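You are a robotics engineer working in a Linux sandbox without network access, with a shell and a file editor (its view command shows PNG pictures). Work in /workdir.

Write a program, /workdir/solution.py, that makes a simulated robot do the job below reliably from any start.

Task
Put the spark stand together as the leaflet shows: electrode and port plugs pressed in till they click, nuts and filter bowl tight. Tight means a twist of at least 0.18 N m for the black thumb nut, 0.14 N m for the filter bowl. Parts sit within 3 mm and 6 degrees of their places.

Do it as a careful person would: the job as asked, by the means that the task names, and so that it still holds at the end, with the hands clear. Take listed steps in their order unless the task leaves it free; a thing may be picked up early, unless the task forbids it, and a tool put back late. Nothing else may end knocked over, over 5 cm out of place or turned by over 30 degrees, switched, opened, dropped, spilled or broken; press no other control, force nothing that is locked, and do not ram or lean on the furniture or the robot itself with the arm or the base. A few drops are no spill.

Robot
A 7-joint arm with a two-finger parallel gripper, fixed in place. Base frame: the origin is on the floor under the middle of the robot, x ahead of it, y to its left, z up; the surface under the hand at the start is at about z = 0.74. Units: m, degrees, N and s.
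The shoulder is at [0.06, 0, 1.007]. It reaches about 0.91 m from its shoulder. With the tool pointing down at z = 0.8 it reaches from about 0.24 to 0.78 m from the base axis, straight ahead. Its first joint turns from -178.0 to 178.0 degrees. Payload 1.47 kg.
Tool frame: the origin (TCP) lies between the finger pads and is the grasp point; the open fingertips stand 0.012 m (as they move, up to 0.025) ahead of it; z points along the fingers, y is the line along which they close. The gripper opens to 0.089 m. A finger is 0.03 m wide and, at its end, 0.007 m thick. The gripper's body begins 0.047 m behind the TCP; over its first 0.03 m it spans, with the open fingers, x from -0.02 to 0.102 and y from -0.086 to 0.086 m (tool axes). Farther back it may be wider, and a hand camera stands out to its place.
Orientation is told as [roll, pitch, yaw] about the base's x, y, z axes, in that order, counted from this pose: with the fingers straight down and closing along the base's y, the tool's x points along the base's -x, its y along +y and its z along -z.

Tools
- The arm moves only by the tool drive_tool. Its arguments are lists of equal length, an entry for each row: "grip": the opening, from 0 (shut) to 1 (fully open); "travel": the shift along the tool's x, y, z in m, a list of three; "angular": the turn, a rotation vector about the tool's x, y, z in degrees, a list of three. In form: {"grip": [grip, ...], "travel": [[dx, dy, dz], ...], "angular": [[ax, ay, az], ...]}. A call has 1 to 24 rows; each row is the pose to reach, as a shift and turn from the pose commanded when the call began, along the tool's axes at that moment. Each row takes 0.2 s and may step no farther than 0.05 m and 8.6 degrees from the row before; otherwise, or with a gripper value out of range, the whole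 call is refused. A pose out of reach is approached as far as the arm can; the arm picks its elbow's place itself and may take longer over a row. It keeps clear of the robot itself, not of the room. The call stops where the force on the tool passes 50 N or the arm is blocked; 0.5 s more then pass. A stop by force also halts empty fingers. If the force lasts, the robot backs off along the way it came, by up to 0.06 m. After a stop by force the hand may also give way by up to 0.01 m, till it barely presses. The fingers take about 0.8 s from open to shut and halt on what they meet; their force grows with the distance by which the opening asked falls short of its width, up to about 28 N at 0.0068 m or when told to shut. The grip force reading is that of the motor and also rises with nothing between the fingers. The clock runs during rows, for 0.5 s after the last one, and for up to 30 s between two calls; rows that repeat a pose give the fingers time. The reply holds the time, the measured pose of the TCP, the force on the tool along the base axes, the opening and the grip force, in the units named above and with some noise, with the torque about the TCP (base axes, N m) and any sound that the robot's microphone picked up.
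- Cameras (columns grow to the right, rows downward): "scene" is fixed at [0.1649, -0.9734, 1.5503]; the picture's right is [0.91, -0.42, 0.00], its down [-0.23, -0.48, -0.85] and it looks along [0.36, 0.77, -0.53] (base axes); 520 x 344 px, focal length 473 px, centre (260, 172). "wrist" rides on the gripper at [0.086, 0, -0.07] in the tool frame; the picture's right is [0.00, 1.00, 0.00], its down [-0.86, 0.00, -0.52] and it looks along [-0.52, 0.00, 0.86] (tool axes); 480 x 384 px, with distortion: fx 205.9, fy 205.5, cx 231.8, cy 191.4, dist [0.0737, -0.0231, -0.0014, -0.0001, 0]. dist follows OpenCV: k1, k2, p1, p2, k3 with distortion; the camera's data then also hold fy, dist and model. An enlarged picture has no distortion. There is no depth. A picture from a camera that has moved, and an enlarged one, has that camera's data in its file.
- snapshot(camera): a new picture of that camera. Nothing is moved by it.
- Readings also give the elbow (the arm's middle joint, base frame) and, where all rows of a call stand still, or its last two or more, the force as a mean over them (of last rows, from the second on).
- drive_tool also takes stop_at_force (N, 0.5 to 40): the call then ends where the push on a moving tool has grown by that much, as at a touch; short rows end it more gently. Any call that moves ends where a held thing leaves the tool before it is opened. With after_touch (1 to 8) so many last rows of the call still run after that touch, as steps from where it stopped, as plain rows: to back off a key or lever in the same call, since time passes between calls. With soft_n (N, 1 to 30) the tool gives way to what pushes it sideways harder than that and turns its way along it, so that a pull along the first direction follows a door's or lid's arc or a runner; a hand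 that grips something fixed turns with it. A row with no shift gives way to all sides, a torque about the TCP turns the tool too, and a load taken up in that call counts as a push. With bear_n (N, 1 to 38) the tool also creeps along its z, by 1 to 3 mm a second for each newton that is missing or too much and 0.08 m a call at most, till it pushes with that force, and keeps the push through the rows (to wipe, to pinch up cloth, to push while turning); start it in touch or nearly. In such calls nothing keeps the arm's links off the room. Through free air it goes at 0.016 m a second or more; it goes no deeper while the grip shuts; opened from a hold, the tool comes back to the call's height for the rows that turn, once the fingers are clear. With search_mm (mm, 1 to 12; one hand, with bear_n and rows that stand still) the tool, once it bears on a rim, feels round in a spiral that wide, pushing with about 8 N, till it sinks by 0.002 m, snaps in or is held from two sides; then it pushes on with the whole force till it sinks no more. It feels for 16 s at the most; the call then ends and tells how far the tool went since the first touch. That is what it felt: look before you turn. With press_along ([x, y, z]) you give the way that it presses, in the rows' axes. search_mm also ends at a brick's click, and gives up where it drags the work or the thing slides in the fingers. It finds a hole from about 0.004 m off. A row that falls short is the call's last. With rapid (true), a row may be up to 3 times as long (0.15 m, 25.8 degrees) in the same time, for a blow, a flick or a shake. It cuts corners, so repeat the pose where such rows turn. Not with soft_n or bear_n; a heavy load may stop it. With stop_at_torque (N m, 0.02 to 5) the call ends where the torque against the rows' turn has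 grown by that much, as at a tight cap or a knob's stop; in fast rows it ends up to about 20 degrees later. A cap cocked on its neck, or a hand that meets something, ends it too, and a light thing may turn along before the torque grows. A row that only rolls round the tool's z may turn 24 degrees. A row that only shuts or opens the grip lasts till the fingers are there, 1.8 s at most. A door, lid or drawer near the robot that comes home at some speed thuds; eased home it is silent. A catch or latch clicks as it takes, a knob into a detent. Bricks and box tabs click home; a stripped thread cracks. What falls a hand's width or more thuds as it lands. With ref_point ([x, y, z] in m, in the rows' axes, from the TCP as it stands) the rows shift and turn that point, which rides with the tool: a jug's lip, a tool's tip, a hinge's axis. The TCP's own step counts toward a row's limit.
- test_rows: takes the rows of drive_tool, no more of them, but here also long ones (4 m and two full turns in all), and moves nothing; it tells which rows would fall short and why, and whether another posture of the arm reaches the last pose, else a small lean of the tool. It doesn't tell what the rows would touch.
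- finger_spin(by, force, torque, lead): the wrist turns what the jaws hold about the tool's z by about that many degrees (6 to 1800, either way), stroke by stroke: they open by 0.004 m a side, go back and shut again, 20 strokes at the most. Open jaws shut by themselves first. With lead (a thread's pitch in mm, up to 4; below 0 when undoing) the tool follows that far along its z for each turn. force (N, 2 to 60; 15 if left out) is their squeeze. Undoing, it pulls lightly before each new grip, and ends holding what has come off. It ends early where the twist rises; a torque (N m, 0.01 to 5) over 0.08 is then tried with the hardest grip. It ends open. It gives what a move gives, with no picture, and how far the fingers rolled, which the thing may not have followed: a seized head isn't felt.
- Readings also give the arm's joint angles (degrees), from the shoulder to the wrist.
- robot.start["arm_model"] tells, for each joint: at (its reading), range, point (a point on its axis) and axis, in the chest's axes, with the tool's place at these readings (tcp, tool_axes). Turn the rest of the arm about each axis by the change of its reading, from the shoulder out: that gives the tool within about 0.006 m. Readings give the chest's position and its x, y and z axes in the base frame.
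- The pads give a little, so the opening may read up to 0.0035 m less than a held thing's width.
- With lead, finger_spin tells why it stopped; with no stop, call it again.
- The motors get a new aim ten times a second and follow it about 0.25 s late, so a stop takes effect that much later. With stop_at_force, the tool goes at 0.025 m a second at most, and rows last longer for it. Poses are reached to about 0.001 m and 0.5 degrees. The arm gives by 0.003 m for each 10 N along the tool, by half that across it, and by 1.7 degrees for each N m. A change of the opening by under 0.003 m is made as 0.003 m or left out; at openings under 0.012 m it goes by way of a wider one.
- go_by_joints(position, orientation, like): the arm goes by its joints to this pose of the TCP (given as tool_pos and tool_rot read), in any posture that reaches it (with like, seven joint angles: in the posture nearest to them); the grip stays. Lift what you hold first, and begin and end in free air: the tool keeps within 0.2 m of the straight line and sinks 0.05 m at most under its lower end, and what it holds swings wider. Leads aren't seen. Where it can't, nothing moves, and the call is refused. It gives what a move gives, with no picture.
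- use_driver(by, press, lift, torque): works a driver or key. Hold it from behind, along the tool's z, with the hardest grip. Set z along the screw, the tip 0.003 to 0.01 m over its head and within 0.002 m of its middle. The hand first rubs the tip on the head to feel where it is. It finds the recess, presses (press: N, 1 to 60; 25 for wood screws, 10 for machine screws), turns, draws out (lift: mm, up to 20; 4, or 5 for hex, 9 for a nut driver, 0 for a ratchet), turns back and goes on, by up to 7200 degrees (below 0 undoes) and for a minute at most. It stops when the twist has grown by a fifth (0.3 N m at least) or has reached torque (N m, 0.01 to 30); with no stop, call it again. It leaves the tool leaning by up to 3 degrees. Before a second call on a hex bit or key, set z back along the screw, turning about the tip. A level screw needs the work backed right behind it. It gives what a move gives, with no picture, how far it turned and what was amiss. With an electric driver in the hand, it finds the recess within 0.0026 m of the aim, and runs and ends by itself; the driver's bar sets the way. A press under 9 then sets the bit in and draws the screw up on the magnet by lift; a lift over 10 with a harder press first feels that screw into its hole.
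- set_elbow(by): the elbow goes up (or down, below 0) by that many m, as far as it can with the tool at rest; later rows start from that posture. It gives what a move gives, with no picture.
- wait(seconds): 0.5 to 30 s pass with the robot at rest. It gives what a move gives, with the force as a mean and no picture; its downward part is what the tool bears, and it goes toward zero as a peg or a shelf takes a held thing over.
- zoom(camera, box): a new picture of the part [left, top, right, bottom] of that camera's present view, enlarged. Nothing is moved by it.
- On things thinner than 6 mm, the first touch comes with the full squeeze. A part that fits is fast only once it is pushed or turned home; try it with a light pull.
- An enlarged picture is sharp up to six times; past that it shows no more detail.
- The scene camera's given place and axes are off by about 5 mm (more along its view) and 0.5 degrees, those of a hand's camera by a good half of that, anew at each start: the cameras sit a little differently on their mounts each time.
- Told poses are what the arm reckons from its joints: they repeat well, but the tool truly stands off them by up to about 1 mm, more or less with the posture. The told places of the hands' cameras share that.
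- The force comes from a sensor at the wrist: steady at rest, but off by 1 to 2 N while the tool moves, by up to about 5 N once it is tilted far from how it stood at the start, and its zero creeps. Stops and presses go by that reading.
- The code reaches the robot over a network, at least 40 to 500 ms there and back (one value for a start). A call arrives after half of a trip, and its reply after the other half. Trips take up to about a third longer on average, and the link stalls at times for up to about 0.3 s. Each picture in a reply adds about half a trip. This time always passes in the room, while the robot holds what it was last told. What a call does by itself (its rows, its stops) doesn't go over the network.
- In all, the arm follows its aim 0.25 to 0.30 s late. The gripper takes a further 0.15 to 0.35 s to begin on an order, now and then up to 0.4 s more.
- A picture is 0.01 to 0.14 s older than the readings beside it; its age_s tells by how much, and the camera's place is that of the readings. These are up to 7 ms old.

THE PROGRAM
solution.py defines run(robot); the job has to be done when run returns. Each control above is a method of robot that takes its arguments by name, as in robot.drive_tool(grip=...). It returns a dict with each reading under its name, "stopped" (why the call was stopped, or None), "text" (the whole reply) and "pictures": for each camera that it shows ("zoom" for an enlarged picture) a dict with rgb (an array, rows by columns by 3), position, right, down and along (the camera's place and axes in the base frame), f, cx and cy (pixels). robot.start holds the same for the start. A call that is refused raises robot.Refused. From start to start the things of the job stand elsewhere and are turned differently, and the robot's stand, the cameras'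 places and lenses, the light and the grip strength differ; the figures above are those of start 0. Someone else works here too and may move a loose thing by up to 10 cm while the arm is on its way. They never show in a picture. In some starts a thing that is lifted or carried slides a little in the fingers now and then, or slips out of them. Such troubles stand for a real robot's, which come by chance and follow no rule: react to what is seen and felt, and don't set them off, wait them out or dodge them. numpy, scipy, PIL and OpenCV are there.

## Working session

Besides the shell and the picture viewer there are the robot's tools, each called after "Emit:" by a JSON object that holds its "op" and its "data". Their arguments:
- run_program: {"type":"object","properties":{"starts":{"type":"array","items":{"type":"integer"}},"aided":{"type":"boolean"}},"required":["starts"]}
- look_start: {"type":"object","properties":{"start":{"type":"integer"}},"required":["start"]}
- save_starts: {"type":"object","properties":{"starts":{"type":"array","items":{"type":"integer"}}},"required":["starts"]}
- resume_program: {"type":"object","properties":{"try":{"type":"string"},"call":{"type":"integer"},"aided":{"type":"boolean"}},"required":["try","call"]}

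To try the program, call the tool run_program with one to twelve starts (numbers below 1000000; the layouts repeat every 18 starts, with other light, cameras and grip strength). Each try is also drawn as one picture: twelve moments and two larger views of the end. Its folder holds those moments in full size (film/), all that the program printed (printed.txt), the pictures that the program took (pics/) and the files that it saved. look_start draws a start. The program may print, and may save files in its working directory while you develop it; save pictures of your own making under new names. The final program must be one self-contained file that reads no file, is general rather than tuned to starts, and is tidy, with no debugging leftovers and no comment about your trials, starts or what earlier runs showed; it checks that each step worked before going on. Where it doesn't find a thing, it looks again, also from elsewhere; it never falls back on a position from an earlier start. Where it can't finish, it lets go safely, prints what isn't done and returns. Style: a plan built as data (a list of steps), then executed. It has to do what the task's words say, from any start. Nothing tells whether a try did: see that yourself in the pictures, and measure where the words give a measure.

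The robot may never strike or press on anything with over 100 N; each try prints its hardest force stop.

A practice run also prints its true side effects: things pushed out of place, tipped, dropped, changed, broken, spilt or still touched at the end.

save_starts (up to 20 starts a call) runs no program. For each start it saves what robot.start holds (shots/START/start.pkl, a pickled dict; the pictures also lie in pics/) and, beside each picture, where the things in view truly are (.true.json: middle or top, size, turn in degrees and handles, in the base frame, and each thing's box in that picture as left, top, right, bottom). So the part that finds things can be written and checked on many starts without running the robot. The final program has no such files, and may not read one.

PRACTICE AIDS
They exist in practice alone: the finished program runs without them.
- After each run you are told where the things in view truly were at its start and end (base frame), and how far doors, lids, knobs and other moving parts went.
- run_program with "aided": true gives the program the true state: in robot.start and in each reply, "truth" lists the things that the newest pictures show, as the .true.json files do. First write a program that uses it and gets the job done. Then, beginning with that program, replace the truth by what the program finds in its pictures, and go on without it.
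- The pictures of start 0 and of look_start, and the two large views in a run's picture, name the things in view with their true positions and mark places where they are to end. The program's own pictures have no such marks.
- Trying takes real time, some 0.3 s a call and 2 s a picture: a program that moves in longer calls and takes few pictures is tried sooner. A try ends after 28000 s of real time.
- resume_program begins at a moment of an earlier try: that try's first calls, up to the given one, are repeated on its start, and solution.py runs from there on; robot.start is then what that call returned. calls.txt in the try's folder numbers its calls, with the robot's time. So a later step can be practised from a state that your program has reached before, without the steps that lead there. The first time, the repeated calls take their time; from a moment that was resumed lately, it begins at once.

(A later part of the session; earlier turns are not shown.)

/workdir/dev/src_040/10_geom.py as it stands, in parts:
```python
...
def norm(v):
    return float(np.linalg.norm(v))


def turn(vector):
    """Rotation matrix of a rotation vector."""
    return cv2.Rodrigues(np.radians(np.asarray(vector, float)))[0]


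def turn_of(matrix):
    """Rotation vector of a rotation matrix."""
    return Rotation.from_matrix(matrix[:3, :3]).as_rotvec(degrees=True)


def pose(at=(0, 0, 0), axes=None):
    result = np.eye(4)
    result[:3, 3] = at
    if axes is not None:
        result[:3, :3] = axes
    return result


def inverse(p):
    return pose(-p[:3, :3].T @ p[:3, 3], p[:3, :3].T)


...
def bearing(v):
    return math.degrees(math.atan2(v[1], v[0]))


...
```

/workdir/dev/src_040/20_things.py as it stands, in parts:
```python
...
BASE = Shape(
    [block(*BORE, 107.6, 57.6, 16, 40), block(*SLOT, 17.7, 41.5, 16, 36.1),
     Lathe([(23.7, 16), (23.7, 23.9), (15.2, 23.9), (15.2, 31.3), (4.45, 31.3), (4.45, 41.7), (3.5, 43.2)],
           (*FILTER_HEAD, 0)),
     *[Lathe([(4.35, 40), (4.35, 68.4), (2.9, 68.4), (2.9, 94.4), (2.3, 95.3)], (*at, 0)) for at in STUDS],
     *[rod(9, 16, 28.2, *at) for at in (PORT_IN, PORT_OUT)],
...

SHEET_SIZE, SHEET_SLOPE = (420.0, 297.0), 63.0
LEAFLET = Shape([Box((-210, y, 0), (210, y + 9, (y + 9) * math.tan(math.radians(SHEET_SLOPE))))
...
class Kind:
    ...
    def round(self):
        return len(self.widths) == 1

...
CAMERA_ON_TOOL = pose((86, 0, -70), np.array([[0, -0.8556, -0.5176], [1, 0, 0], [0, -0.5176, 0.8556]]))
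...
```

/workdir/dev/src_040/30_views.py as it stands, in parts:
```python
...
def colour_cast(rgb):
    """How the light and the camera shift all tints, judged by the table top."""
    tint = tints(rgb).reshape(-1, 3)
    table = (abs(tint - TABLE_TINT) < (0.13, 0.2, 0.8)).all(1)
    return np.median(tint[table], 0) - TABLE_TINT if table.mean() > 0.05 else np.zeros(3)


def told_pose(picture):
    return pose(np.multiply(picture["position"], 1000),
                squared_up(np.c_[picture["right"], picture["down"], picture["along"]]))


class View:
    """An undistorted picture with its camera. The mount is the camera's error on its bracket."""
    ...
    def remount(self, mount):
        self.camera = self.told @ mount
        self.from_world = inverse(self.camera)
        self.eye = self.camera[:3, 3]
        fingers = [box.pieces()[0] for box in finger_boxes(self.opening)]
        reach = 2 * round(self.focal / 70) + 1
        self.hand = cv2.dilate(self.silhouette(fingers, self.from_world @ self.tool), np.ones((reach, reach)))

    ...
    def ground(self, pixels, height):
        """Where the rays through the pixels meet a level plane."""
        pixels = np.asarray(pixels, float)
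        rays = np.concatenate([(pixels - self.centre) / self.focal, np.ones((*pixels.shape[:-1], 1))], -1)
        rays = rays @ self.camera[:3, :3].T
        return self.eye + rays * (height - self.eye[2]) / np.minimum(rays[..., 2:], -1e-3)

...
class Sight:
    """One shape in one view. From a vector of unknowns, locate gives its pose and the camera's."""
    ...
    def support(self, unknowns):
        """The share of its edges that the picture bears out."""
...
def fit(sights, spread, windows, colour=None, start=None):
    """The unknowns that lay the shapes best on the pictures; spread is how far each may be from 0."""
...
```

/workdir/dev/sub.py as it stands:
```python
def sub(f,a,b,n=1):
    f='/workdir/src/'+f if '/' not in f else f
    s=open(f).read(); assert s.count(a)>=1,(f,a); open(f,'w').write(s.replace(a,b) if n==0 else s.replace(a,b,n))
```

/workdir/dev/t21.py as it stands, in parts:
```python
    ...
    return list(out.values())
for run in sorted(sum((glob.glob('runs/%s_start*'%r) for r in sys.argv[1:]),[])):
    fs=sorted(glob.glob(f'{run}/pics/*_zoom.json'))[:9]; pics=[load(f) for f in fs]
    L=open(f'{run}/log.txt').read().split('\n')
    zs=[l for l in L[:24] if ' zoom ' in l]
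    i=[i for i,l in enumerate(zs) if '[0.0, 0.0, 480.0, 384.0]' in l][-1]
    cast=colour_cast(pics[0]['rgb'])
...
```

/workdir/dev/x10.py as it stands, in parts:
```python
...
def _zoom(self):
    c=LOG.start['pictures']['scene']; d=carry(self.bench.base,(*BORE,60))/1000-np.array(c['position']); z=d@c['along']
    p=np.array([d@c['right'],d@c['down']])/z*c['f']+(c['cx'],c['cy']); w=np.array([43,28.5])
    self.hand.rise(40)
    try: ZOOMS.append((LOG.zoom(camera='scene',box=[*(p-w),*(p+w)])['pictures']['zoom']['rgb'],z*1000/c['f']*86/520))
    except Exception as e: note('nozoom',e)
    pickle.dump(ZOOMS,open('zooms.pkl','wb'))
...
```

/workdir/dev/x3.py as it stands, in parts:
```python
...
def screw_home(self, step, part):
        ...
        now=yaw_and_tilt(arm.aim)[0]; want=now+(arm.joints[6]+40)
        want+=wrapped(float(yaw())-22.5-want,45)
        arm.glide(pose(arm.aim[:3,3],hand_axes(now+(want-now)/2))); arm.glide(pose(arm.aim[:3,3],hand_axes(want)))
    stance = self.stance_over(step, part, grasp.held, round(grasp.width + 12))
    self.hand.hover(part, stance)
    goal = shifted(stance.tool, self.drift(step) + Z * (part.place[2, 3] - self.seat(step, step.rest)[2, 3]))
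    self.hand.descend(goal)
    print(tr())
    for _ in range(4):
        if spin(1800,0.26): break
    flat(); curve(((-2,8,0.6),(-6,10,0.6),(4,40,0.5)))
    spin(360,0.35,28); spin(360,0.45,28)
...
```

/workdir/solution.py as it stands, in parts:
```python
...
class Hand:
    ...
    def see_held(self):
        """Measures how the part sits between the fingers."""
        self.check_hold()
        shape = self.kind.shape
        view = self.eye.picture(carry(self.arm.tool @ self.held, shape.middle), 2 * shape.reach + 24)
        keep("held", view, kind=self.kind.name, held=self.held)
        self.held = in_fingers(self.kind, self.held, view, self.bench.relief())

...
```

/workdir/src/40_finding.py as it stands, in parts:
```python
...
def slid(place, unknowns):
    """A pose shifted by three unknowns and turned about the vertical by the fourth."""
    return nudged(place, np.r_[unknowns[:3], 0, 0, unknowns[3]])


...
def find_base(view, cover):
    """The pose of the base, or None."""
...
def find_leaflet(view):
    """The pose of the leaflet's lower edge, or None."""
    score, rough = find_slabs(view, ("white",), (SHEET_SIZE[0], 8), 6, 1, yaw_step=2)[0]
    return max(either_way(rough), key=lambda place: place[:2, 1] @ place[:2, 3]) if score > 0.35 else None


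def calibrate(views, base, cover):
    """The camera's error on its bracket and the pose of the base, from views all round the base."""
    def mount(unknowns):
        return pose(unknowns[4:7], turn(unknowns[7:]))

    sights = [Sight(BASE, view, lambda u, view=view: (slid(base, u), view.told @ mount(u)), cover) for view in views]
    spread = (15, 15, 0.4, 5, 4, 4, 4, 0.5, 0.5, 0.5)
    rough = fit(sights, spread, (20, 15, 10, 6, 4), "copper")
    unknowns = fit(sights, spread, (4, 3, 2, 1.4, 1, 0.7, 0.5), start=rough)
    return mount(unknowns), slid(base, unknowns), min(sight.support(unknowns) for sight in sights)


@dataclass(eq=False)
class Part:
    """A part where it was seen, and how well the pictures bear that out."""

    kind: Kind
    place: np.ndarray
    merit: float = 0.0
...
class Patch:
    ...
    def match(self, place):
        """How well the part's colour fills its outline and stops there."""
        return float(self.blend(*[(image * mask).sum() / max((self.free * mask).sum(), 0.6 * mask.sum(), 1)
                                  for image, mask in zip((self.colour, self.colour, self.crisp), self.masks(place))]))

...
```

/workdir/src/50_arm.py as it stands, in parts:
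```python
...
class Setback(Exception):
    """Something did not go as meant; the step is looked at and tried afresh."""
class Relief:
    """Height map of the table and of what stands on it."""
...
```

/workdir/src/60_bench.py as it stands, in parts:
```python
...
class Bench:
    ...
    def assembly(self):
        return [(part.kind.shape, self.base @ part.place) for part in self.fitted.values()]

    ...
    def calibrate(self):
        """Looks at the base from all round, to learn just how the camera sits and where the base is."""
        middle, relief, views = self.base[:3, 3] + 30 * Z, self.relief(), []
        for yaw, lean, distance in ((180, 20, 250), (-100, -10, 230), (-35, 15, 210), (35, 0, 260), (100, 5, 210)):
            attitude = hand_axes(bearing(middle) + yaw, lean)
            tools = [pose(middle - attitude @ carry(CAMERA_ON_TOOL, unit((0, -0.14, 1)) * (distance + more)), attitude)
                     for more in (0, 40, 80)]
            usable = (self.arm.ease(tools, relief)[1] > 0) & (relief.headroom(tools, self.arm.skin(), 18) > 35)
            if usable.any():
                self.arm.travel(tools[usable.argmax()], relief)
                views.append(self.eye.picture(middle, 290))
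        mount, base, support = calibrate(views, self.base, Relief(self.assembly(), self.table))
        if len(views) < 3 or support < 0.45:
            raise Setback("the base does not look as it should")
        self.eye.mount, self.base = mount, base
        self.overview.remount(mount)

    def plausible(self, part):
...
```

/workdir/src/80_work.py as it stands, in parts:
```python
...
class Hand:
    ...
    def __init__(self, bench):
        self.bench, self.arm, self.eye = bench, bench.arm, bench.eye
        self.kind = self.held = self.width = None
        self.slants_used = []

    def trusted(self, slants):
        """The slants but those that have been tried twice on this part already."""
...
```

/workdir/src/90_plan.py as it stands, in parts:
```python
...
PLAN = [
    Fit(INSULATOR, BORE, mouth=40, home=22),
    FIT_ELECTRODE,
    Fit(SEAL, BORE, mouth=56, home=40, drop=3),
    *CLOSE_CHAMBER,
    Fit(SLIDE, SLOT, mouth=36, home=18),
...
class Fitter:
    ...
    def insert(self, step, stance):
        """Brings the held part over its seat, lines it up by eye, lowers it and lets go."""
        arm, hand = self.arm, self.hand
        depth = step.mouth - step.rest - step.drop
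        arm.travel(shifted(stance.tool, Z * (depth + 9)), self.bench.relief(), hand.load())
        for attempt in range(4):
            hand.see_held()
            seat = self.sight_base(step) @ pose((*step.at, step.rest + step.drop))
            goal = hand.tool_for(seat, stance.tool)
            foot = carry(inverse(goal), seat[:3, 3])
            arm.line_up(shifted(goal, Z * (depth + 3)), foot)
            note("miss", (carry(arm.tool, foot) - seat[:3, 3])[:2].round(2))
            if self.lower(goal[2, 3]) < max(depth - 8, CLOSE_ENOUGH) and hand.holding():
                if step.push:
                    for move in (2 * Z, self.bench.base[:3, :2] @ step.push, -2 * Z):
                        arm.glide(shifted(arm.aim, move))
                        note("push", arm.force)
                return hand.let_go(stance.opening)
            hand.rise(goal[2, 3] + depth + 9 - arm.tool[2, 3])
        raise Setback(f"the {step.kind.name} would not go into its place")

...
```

```bash
cd /workdir; cat > dev/t23.py <<'EOF'
import json,glob,sys,numpy as np
from PIL import Image
src=''.join(open(f).read() for f in sorted(glob.glob('src/*.py')))
def note(*a): pass
exec(src)
def load(f):
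    d=json.load(open(f)); d['rgb']=np.array(Image.open(f[:-5]+'.png').convert('RGB')); return d
run='runs/041_start52'
cast=colour_cast(load(sorted(glob.glob(f'{run}/pics/*_zoom.json'))[0])['rgb'])
mk=lambda n,m=np.eye(4):(lambda p:View(p,told_pose(p)@inverse(CAMERA_ON_TOOL),42,m,cast))(load(f'{run}/pics/{n}_zoom.json'))
asm=lambda base:[(s.kind.shape,base@pose((*s.at,s.home))) for s in PLAN[:7]]
base=pose((535,11,740),turn(Z*-11))
for ns in ((742,744,746,749,751),(758,760,765,769,771)):
    views=[mk(n) for n in ns]; cover=Relief(asm(base),740)
    m,b,s=calibrate(views,base,cover)
    print(m[:3,3].round(1),turn_of(m).round(2),b[:3,3].round(1),round(bearing(b[:3,0]),2),round(s,2),[round(Sight(BASE,v,lambda u:(b,v.told@m),cover).support(None),2) for v in views])
    def mount(u): return pose(u[4:7],turn(u[7:]))
    sights=[Sight(BASE,v,lambda u,v=v:(slid(base,u),v.told@mount(u)),cover) for v in views]
    u=fit(sights,(15,15,0.4,5,4,4,4,.5,.5,.5),(4,3,2,1.4,1,.7,.5)); print(u.round(2),[round(s.support(u),2) for s in sights])
    print(fit(sights,(15,15,0.4,5,4,4,4,.5,.5,.5),(20,15,10,6,4),'copper').round(2))
Image.fromarray(np.hstack([cv2.resize(v.rgb,None,fx=.6,fy=.6) for v in views[:4]])).save('dev/z.png')
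EOF
python3 dev/t23.py
```

```text
[-0.8  2.6 -1.5] [0.81 0.07 0.35] [532.9  11.6 739.6] -10.78 0.18 [0.42, 0.67, 0.18, 0.28, 0.21]
[-0.78 -2.15 -0.12  0.57  1.3   1.85 -1.5  -0.03  0.01 -0.07] [0.68, 0.68, 0.76, 0.81, 0.79]
[-1.18  0.47 -0.    0.62  0.44 -0.97 -0.57  0.08  0.   -0.02]
[-0.6  1.7 -1.7] [0.59 0.01 0.3 ] [533.   11.6 739.7] -10.77 0.18 [0.4, 0.69, 0.18, 0.28, 0.19]
[-0.81 -2.12 -0.08  1.03  0.94  1.3  -1.71 -0.15  0.15 -0.49] [0.67, 0.64, 0.73, 0.8, 0.8]
[-1.25  0.4  -0.    0.58  0.38 -1.09 -0.57  0.1   0.   -0.01]
```

```bash
cd /workdir; python3 - <<'EOF'
exec(open('dev/sub.py').read())
s=open('src/40_finding.py').read()
a=s.index('def calibrate('); b=s.index('@dataclass(eq=False)\nclass Part')
s=s[:a]+'''def calibrate(views, base, cover):
    """A correction of the camera's mount and the pose of the base, from views all round the base."""
    def mount(unknowns):
        return pose(unknowns[4:7], turn(unknowns[7:]))

    def support(unknowns):
        return min(sight.support(unknowns) for sight in sights)

    sights = [Sight(BASE, view, lambda u, view=view: (slid(base, u), view.camera @ mount(u)), cover)
              for view in views]
    spread, fine = (15, 15, 0.4, 5, 4, 4, 4, 0.5, 0.5, 0.5), (4, 3, 2, 1.4, 1, 0.7, 0.5)
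    starts = (None, fit(sights, spread, (20, 15, 10, 6, 4), "copper"))
    best = max((fit(sights, spread, coarse + fine, start=start) for start in starts for coarse in ((), (6, 5, 4))),
               key=support)
    return mount(best), slid(base, best), support(best)


'''+s[b:]
open('src/40_finding.py','w').write(s)
sub('60_bench.py','''        mount, base, support = calibrate(views, self.base, Relief(self.assembly(), self.table))
        if len(views) < 3 or support < 0.45:
            raise Setback("the base does not look as it should")
        self.eye.mount, self.base = mount, base
        self.overview.remount(mount)
''','''        if len(views) < 3:
            raise Setback("the base cannot be looked at from all round")
        correction, base, support = calibrate(views, self.base, Relief(self.assembly(), self.table))
        note("calibrated", round(support, 2))
        if support < 0.45:
            raise Setback("the base does not look as it should")
        self.eye.mount, self.base = self.eye.mount @ correction, base
        self.overview.remount(self.eye.mount)
''')
EOF
cat > dev/t24.py <<'EOF'
import json,glob,sys,time,numpy as np
from PIL import Image
def note(*a): pass
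old={'note':note}; exec(''.join(open(f).read() for f in sorted(glob.glob('dev/src_040/*.py'))).replace('@dataclass','@dataclass'),old) if 0 else None
src=''.join(open(f).read() for f in sorted(glob.glob('src/*.py')))
exec(src)
s=open('dev/src_040/40_finding.py').read(); exec(s[s.index('def calibrate('):s.index('@dataclass(eq=False)\nclass Part')].replace('def calibrate','def calibrate_old'))
def load(f):
    d=json.load(open(f)); d['rgb']=np.array(Image.open(f[:-5]+'.png').convert('RGB')); return d
for run in sorted(sum((glob.glob('runs/%s_start*'%r) for r in sys.argv[1:]),[])):
    fs=sorted(glob.glob(f'{run}/pics/*_zoom.json'))[:12]; pics=[load(f) for f in fs]
    L=open(f'{run}/log.txt').read().split('\n')
    zs=[l for l in L[:24] if ' zoom ' in l]
    i=[i for i,l in enumerate(zs) if '[0.0, 0.0, 480.0, 384.0]' in l][-1]
    cast=colour_cast(pics[0]['rgb'])
    V=[View(p,told_pose(p)@inverse(CAMERA_ON_TOOL),88.9,np.eye(4),cast) for p in pics]
    base=find_base(V[i],Relief([],740)); views=[v for v in V[i+3:i+8] if norm(v.ground(v.size/2,770)-base[:3,3])<70]
    t=time.time(); m,b,s=calibrate(views,base,Relief([],740)); t=time.time()-t; m0,b0,s0=calibrate_old(views,base,Relief([],740))
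    print(run[-2:],len(views),f"{s0:.2f}>{s:.2f} d{norm(b[:3,3]-b0[:3,3]):.2f} {t:.0f}s",end=' | ')
EOF
python3 dev/t24.py 041; echo; python3 dev/t23.py | sed -n '1p;4p'
```

```text
36 5 0.69>0.69 d0.00 5s | 37 5 0.78>0.78 d0.00 5s | 50 5 0.81>0.81 d0.00 5s | 52 5 0.71>0.71 d0.00 5s | 53 5 0.69>0.69 d0.00 5s | 56 5 0.78>0.78 d0.01 6s | 57 5 0.76>0.76 d0.00 6s | 58 5 0.78>0.78 d0.00 6s | 59 5 0.78>0.78 d0.00 6s | 60 5 0.72>0.72 d0.00 6s | 61 5 0.74>0.74 d0.00 6s | 62 5 0.71>0.71 d0.00 5s | 
[ 1.3  1.9 -1.5] [-0.03  0.01 -0.07] [534.2   8.9 739.9] -10.43 0.68 [0.68, 0.68, 0.76, 0.81, 0.79]
[ 0.9  1.3 -1.7] [-0.15  0.15 -0.49] [534.2   8.9 739.9] -9.97 0.64 [0.67, 0.64, 0.73, 0.8, 0.8]
```

```bash
cd /workdir; python3 - <<'EOF'
exec(open('dev/sub.py').read())
sub('90_plan.py','        for attempt in range(4):\n            hand.see_held()','        for _ in range(4):\n            hand.see_held()')
sub('20_things.py','SHEET_SIZE, SHEET_SLOPE = (420.0, 297.0), 63.0','SHEET_WIDTH, SHEET_SLOPE = 420.0, 63.0')
sub('40_finding.py','(SHEET_SIZE[0], 8)','(SHEET_WIDTH, 8)')
EOF
cat > dev/final.py <<'EOF'
import glob,re,ast,sys
parts=[]
for f in sorted(glob.glob('/workdir/src/*.py')):
    out=[]
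    for l in open(f).read().strip('\n').split('\n'):
        if re.match(r'\s+(note|keep|dev_total)\(',l):
            if out[-1].strip()=='for view in views:': out.pop()
            continue
        out.append(l.rstrip())
    parts.append('\n'.join(out))
s=parts[0]+'\n\n'+'\n\n\n'.join(parts[1:])+'\n'
open('/workdir/solution.py','w').write(s)
t=ast.parse(s)
print(len(s.split('\n')),'lines; long:',[i+1 for i,l in enumerate(s.split('\n')) if len(l)>120])
loads={n.id for n in ast.walk(t) if isinstance(n,ast.Name) and isinstance(n.ctx,ast.Load)}|{n.attr for n in ast.walk(t) if isinstance(n,ast.Attribute) and isinstance(n.ctx,ast.Load)}
import builtins
defs=set()
for n in ast.walk(t):
    if isinstance(n,(ast.FunctionDef,ast.ClassDef)): defs.add(n.name)
    if isinstance(n,ast.Name) and isinstance(n.ctx,ast.Store): defs.add(n.id)
    if isinstance(n,ast.Attribute) and isinstance(n.ctx,ast.Store): defs.add(n.attr)
    if isinstance(n,ast.alias): defs.add(n.asname or n.name)
    if isinstance(n,ast.arg): defs.add(n.arg)
    if isinstance(n,ast.ExceptHandler) and n.name: defs.add(n.name)
print('unused:',sorted(d for d in defs-loads if not d.startswith('_')))
print('undefined:',sorted({n.id for n in ast.walk(t) if isinstance(n,ast.Name)}-defs-set(dir(builtins))))
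for fn in ast.walk(t):
    if isinstance(fn,ast.FunctionDef):
        st={n.id for n in ast.walk(fn) if isinstance(n,ast.Name) and isinstance(n.ctx,ast.Store)}|{a.arg for a in fn.args.args}
        ld={n.id for n in ast.walk(fn) if isinstance(n,ast.Name) and isinstance(n.ctx,ast.Load)}
        if st-ld-{'_','self'}: print(' local',fn.name,st-ld-{'_','self'})
EOF
python3 dev/final.py; grep -n "note\b\|keep(\|dev_\|truth\|open(" solution.py; sed -n '/^class Hand/,/^class Knob/p' solution.py | sed -n '1,200p' | tail -75
```

```text
    def tool_for(self, place, tool):
        """The tool pose, much like the given one, that brings the held part to a pose."""
        now = tool @ self.held
        axes = swing(now[:3, 2], place[:3, 2] * np.sign(now[:3, 2] @ place[:3, 2])) @ now[:3, :3]
        if not self.kind.round:
            axes = turn(Z * wrapped(bearing(place[:3, 1]) - bearing(axes[:, 1]), 180)) @ axes
        middle = self.kind.shape.middle
        return pose(carry(place, middle) - axes @ middle, axes) @ inverse(self.held)

    def let_go(self, opening):
        """Opens the fingers; gives the part as it should now stand."""
        part = Part(self.kind, self.arm.tool @ self.held, 1.0)
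        self.bench.loose.append(part)
        self.kind = None
        self.arm.set_grip(opening)
        return part

    def set_down(self, grasp, stance):
        """Stands or lays the held part on the table."""
        arm = self.arm
        arm.travel(shifted(stance.tool, 18 * Z), self.bench.relief(), self.load())
        self.see_held()
        goal = self.tool_for(stance.tool @ grasp.held, stance.tool)
        arm.line(shifted(goal, 8 * Z))
        arm.line(shifted(goal, -9 * Z), step=1, stop_at_force=3)
        self.let_go(stance.opening)
        self.rise(25)

    def put_aside(self):
        """Sets the held part down on the bare table in the grasp that it is in."""
        relief, grasp = self.bench.relief(), Grasp(self.held, self.width, 0, 0)
        for drop, spot in itertools.product((5, 11), self.bench.free_spots(self.arm.tool[:3, 3])):
            places = upright_at(spot + drop * Z) + lying_at(self.kind, spot + drop * Z)
            stance = Reach(self.arm, places, relief, (18,)).best(grasp)
            if stance:
                return self.set_down(grasp, stance)
        raise Setback(f"there is no room to put down the {self.kind.name}")

    def shift(self, part):
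        """Moves a part to the bare table: upright if that can be done, else lying, else on its head.

        Tells whether the fingers could get at it.
        """
        kind, spots, relief = part.kind, self.bench.free_spots(part.middle), self.bench.relief(without=part)
        taking = Reach(self.arm, equivalents(kind, part.place), relief, GAPS)
        choices = [(upright_at(spot), TURNING) for spot in spots if kind.shape is not PLUG_SHAPE]
        choices += [(lying_at(kind, spot + Z * drop), LAYING) for drop in (0, 5) for spot in spots[:2]
                    if kind.height > 10]
        choices += [(inverted_at(kind, spot), OVERTURNED) for spot in spots if part.tilt > 150]
        for places, slants in choices:
            move = plan_move(kind, taking, Reach(self.arm, places, relief, (18,)), self.trusted(slants))
            if move:
                self.take(part, *move[:2])
                self.set_down(move[0], move[2])
                return True
        return False

    def make_room(self, part):
        """Moves the nearest loose part that may be keeping the fingers from this one."""
        def gap(other):
            return norm(other.middle - part.middle) - other.kind.shape.reach - part.kind.shape.reach

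        for other in sorted(self.bench.loose, key=gap):
            if other is not part and gap(other) < 45:
                other = self.bench.examine(other)
                if other is None or self.shift(other):
                    return
        raise Setback(f"the fingers cannot get at the {part.kind.name}")


# ---------------------------------------------------------------------------
# Tightening by feel.
# ---------------------------------------------------------------------------

class Knob:Traceback (most recent call last):
  File "/workdir/dev/final.py", line 13, in <module>
    t=ast.parse(s)
    return compile(source, filename, mode, flags,
                   _feature_version=feature_version, optimize=optimize)
  File "<unknown>", line 1979
    round(bearing(base[:3, 0]) - bearing(bench.base[:3, 0]), 2), round(support, 2))
IndentationError: unexpected indent
```

```bash
cd /workdir; python3 - <<'EOF'
exec(open('dev/sub.py').read())
sub('90_plan.py','''.round(1),
             round(bearing(base[:3, 0])''','''.round(1), round(bearing(base[:3, 0])''')
sub('80_work.py','''        self.slants_used = []

    def trusted''','''        self.slants_used = []

    def trusted''')
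EOF
python3 dev/final.py; grep -n "note\b\|keep(\|dev_\|truth\|open(" solution.py; sed -n '/^class Knob/,$p' solution.py | sed -n '30,62p'; sed -n '/    def fit_part/,$p' solution.py
```

```text
2208 lines; long: []
unused: ['run']
undefined: []
 local edges {'eye'}
    def nudge(self, degrees):
        """Turns a little; gives the twist that is then felt against that."""
        self.arm.follow([self.arm.aim @ pose(axes=turn(Z * degrees))] * 3)
        self.rolled += degrees
        return np.sign(degrees) * (self.arm.torque[2] - self.zero)

    def turn_up(self, twist):
        """Turns on for one stroke at most; tells whether the part has come to take the twist."""
        felt, end = [0.0, self.nudge(1)], self.rolled + self.STROKE
        while self.rolled < end:
            recent = max(felt[-2:])
            felt.append(self.nudge(1 if recent > 0.8 * twist else 2 if recent > 0.07 or len(felt) < 4 else 8))
            if min(felt[-2:]) > twist or felt[-1] > twist + 0.15:
                return True
        return False

    def stroke(self, twist):
        with self.gripped():
            return self.turn_up(twist)

    def holds(self, needed, twist):
        """Whether the part resists being undone with the needed twist; it is turned up again afterwards."""
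        with self.gripped():
            felt, firm = [], False
            while len(felt) < 14 and not firm:
                felt.append(self.nudge(-1))
                firm = sum(value > needed + 0.02 for value in felt) >= 2
            self.turn_up(twist)
        return firm

    def slacken(self):
        with self.gripped():
            for _ in range(11):
    def fit_part(self, step):
        """Fits a part, from wherever it is now."""
        stance = self.fetch(step)
        if stance and step.click:
            self.arm.heard = ""
        part = self.insert(step, stance) if stance else next(
            part for part in self.bench.known(step.kind) if self.in_seat(step, part))
        self.last_seen = part.middle
        if step.screw or step.click:
            self.check_seated(step, part, step.rest + 2.8)
            (self.run_down if step.screw else self.press_home)(step, part)
        self.check_seated(step, part, step.home + 2.2)
        self.bench.loose.remove(part)
        self.bench.wanted.remove(step.kind)
        self.bench.fitted[step] = Part(step.kind, pose((*step.at, step.home)))
        self.last_seen = None

    def take_off(self, step):
        """Takes a part out of its seat, if it is still there, and stands it on the table."""
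        fit, hand, part = step.fit, self.hand, self.at_home(step.fit)
        if self.seen_in_seat(fit, part):
            grasp, stance = grasps(fit.kind, 0)[0], self.stance_round(fit, part)
            if fit.screw:
                self.run_off(fit, part, stance)
                hand.lift(part, grasp.held)
            else:
                hand.take(part, grasp, stance)
            hand.rise(fit.mouth - fit.home)
            hand.put_aside()
        del self.bench.fitted[fit]
        self.bench.wanted.append(fit.kind)

    def press_again(self, step):
        part = self.at_home(step.fit)
        self.press_home(step.fit, part)
        self.check_seated(step.fit, part, step.fit.home + 2.2)

    def free_hand(self):
        """Leaves the hand empty and clear of things, whatever it was doing."""
        arm, hand = self.arm, self.hand
        arm.lose_aim()
        hand.rise(60 if hand.holding() else 30)
        if hand.holding():
            hand.put_aside()
        elif hand.kind:
            self.last_seen, hand.kind = hand.lost_at(), None

    def persist(self, step):
        """Does a step, starting afresh after each setback; tells whether it got done."""
        actions = {Fit: self.fit_part, Tighten: self.tighten, TakeOff: self.take_off, PressAgain: self.press_again}
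        self.hand.slants_used = []
        for attempt in range(ATTEMPTS):
            try:
                if attempt:
                    self.free_hand()
                if not self.bench.surveyed or attempt in (3, 6):
                    self.look_round()
                actions[type(step)](step)
                return True
            except (Setback, self.arm.robot.Refused) as setback:
                print(f"Setback in the step to {step}: {setback}")
        return False

    def stand_back(self):
        """Lets go of whatever is still held and lifts the hand well clear."""
        for _ in range(2):
            with contextlib.suppress(Setback, self.arm.robot.Refused):
                self.free_hand()
        self.arm.set_grip(FULL_OPENING if self.hand.kind else self.arm.grip)
        self.hand.rise(TABLE_HEIGHT + 220 - self.arm.tool[2, 3])


def rework(done):
    """The steps that open the chamber as far as it is closed, press the electrode in anew and close it again."""
    closing = [step for step in CLOSE_CHAMBER if step in done]
    return [TakeOff(step) for step in reversed(closing) if isinstance(step, Fit)] + [RESEAT_ELECTRODE] + closing


def run(robot):
    fitter, left, done, reworks = Fitter(robot, PLAN), list(PLAN), [], 0
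    while left and reworks <= REWORKS and fitter.persist(left[0]):
        done.append(left.pop(0))
        print("Done:", done[-1])
        if fitter.popped() and RESEAT_ELECTRODE not in left:
            print("The electrode was heard to pop out.")
            left = rework(done) + left
            done, reworks = [step for step in done if step not in left], reworks + 1
    fitter.stand_back()
    if left:
        print("Not done:", ", ".join(map(str, left)))
```

```bash
cd /workdir; python3 -c "import solution; print(len(solution.PLAN))"; cp solution.py dev/final_a.py; cp -r src dev/src_045
```

```text
14
```

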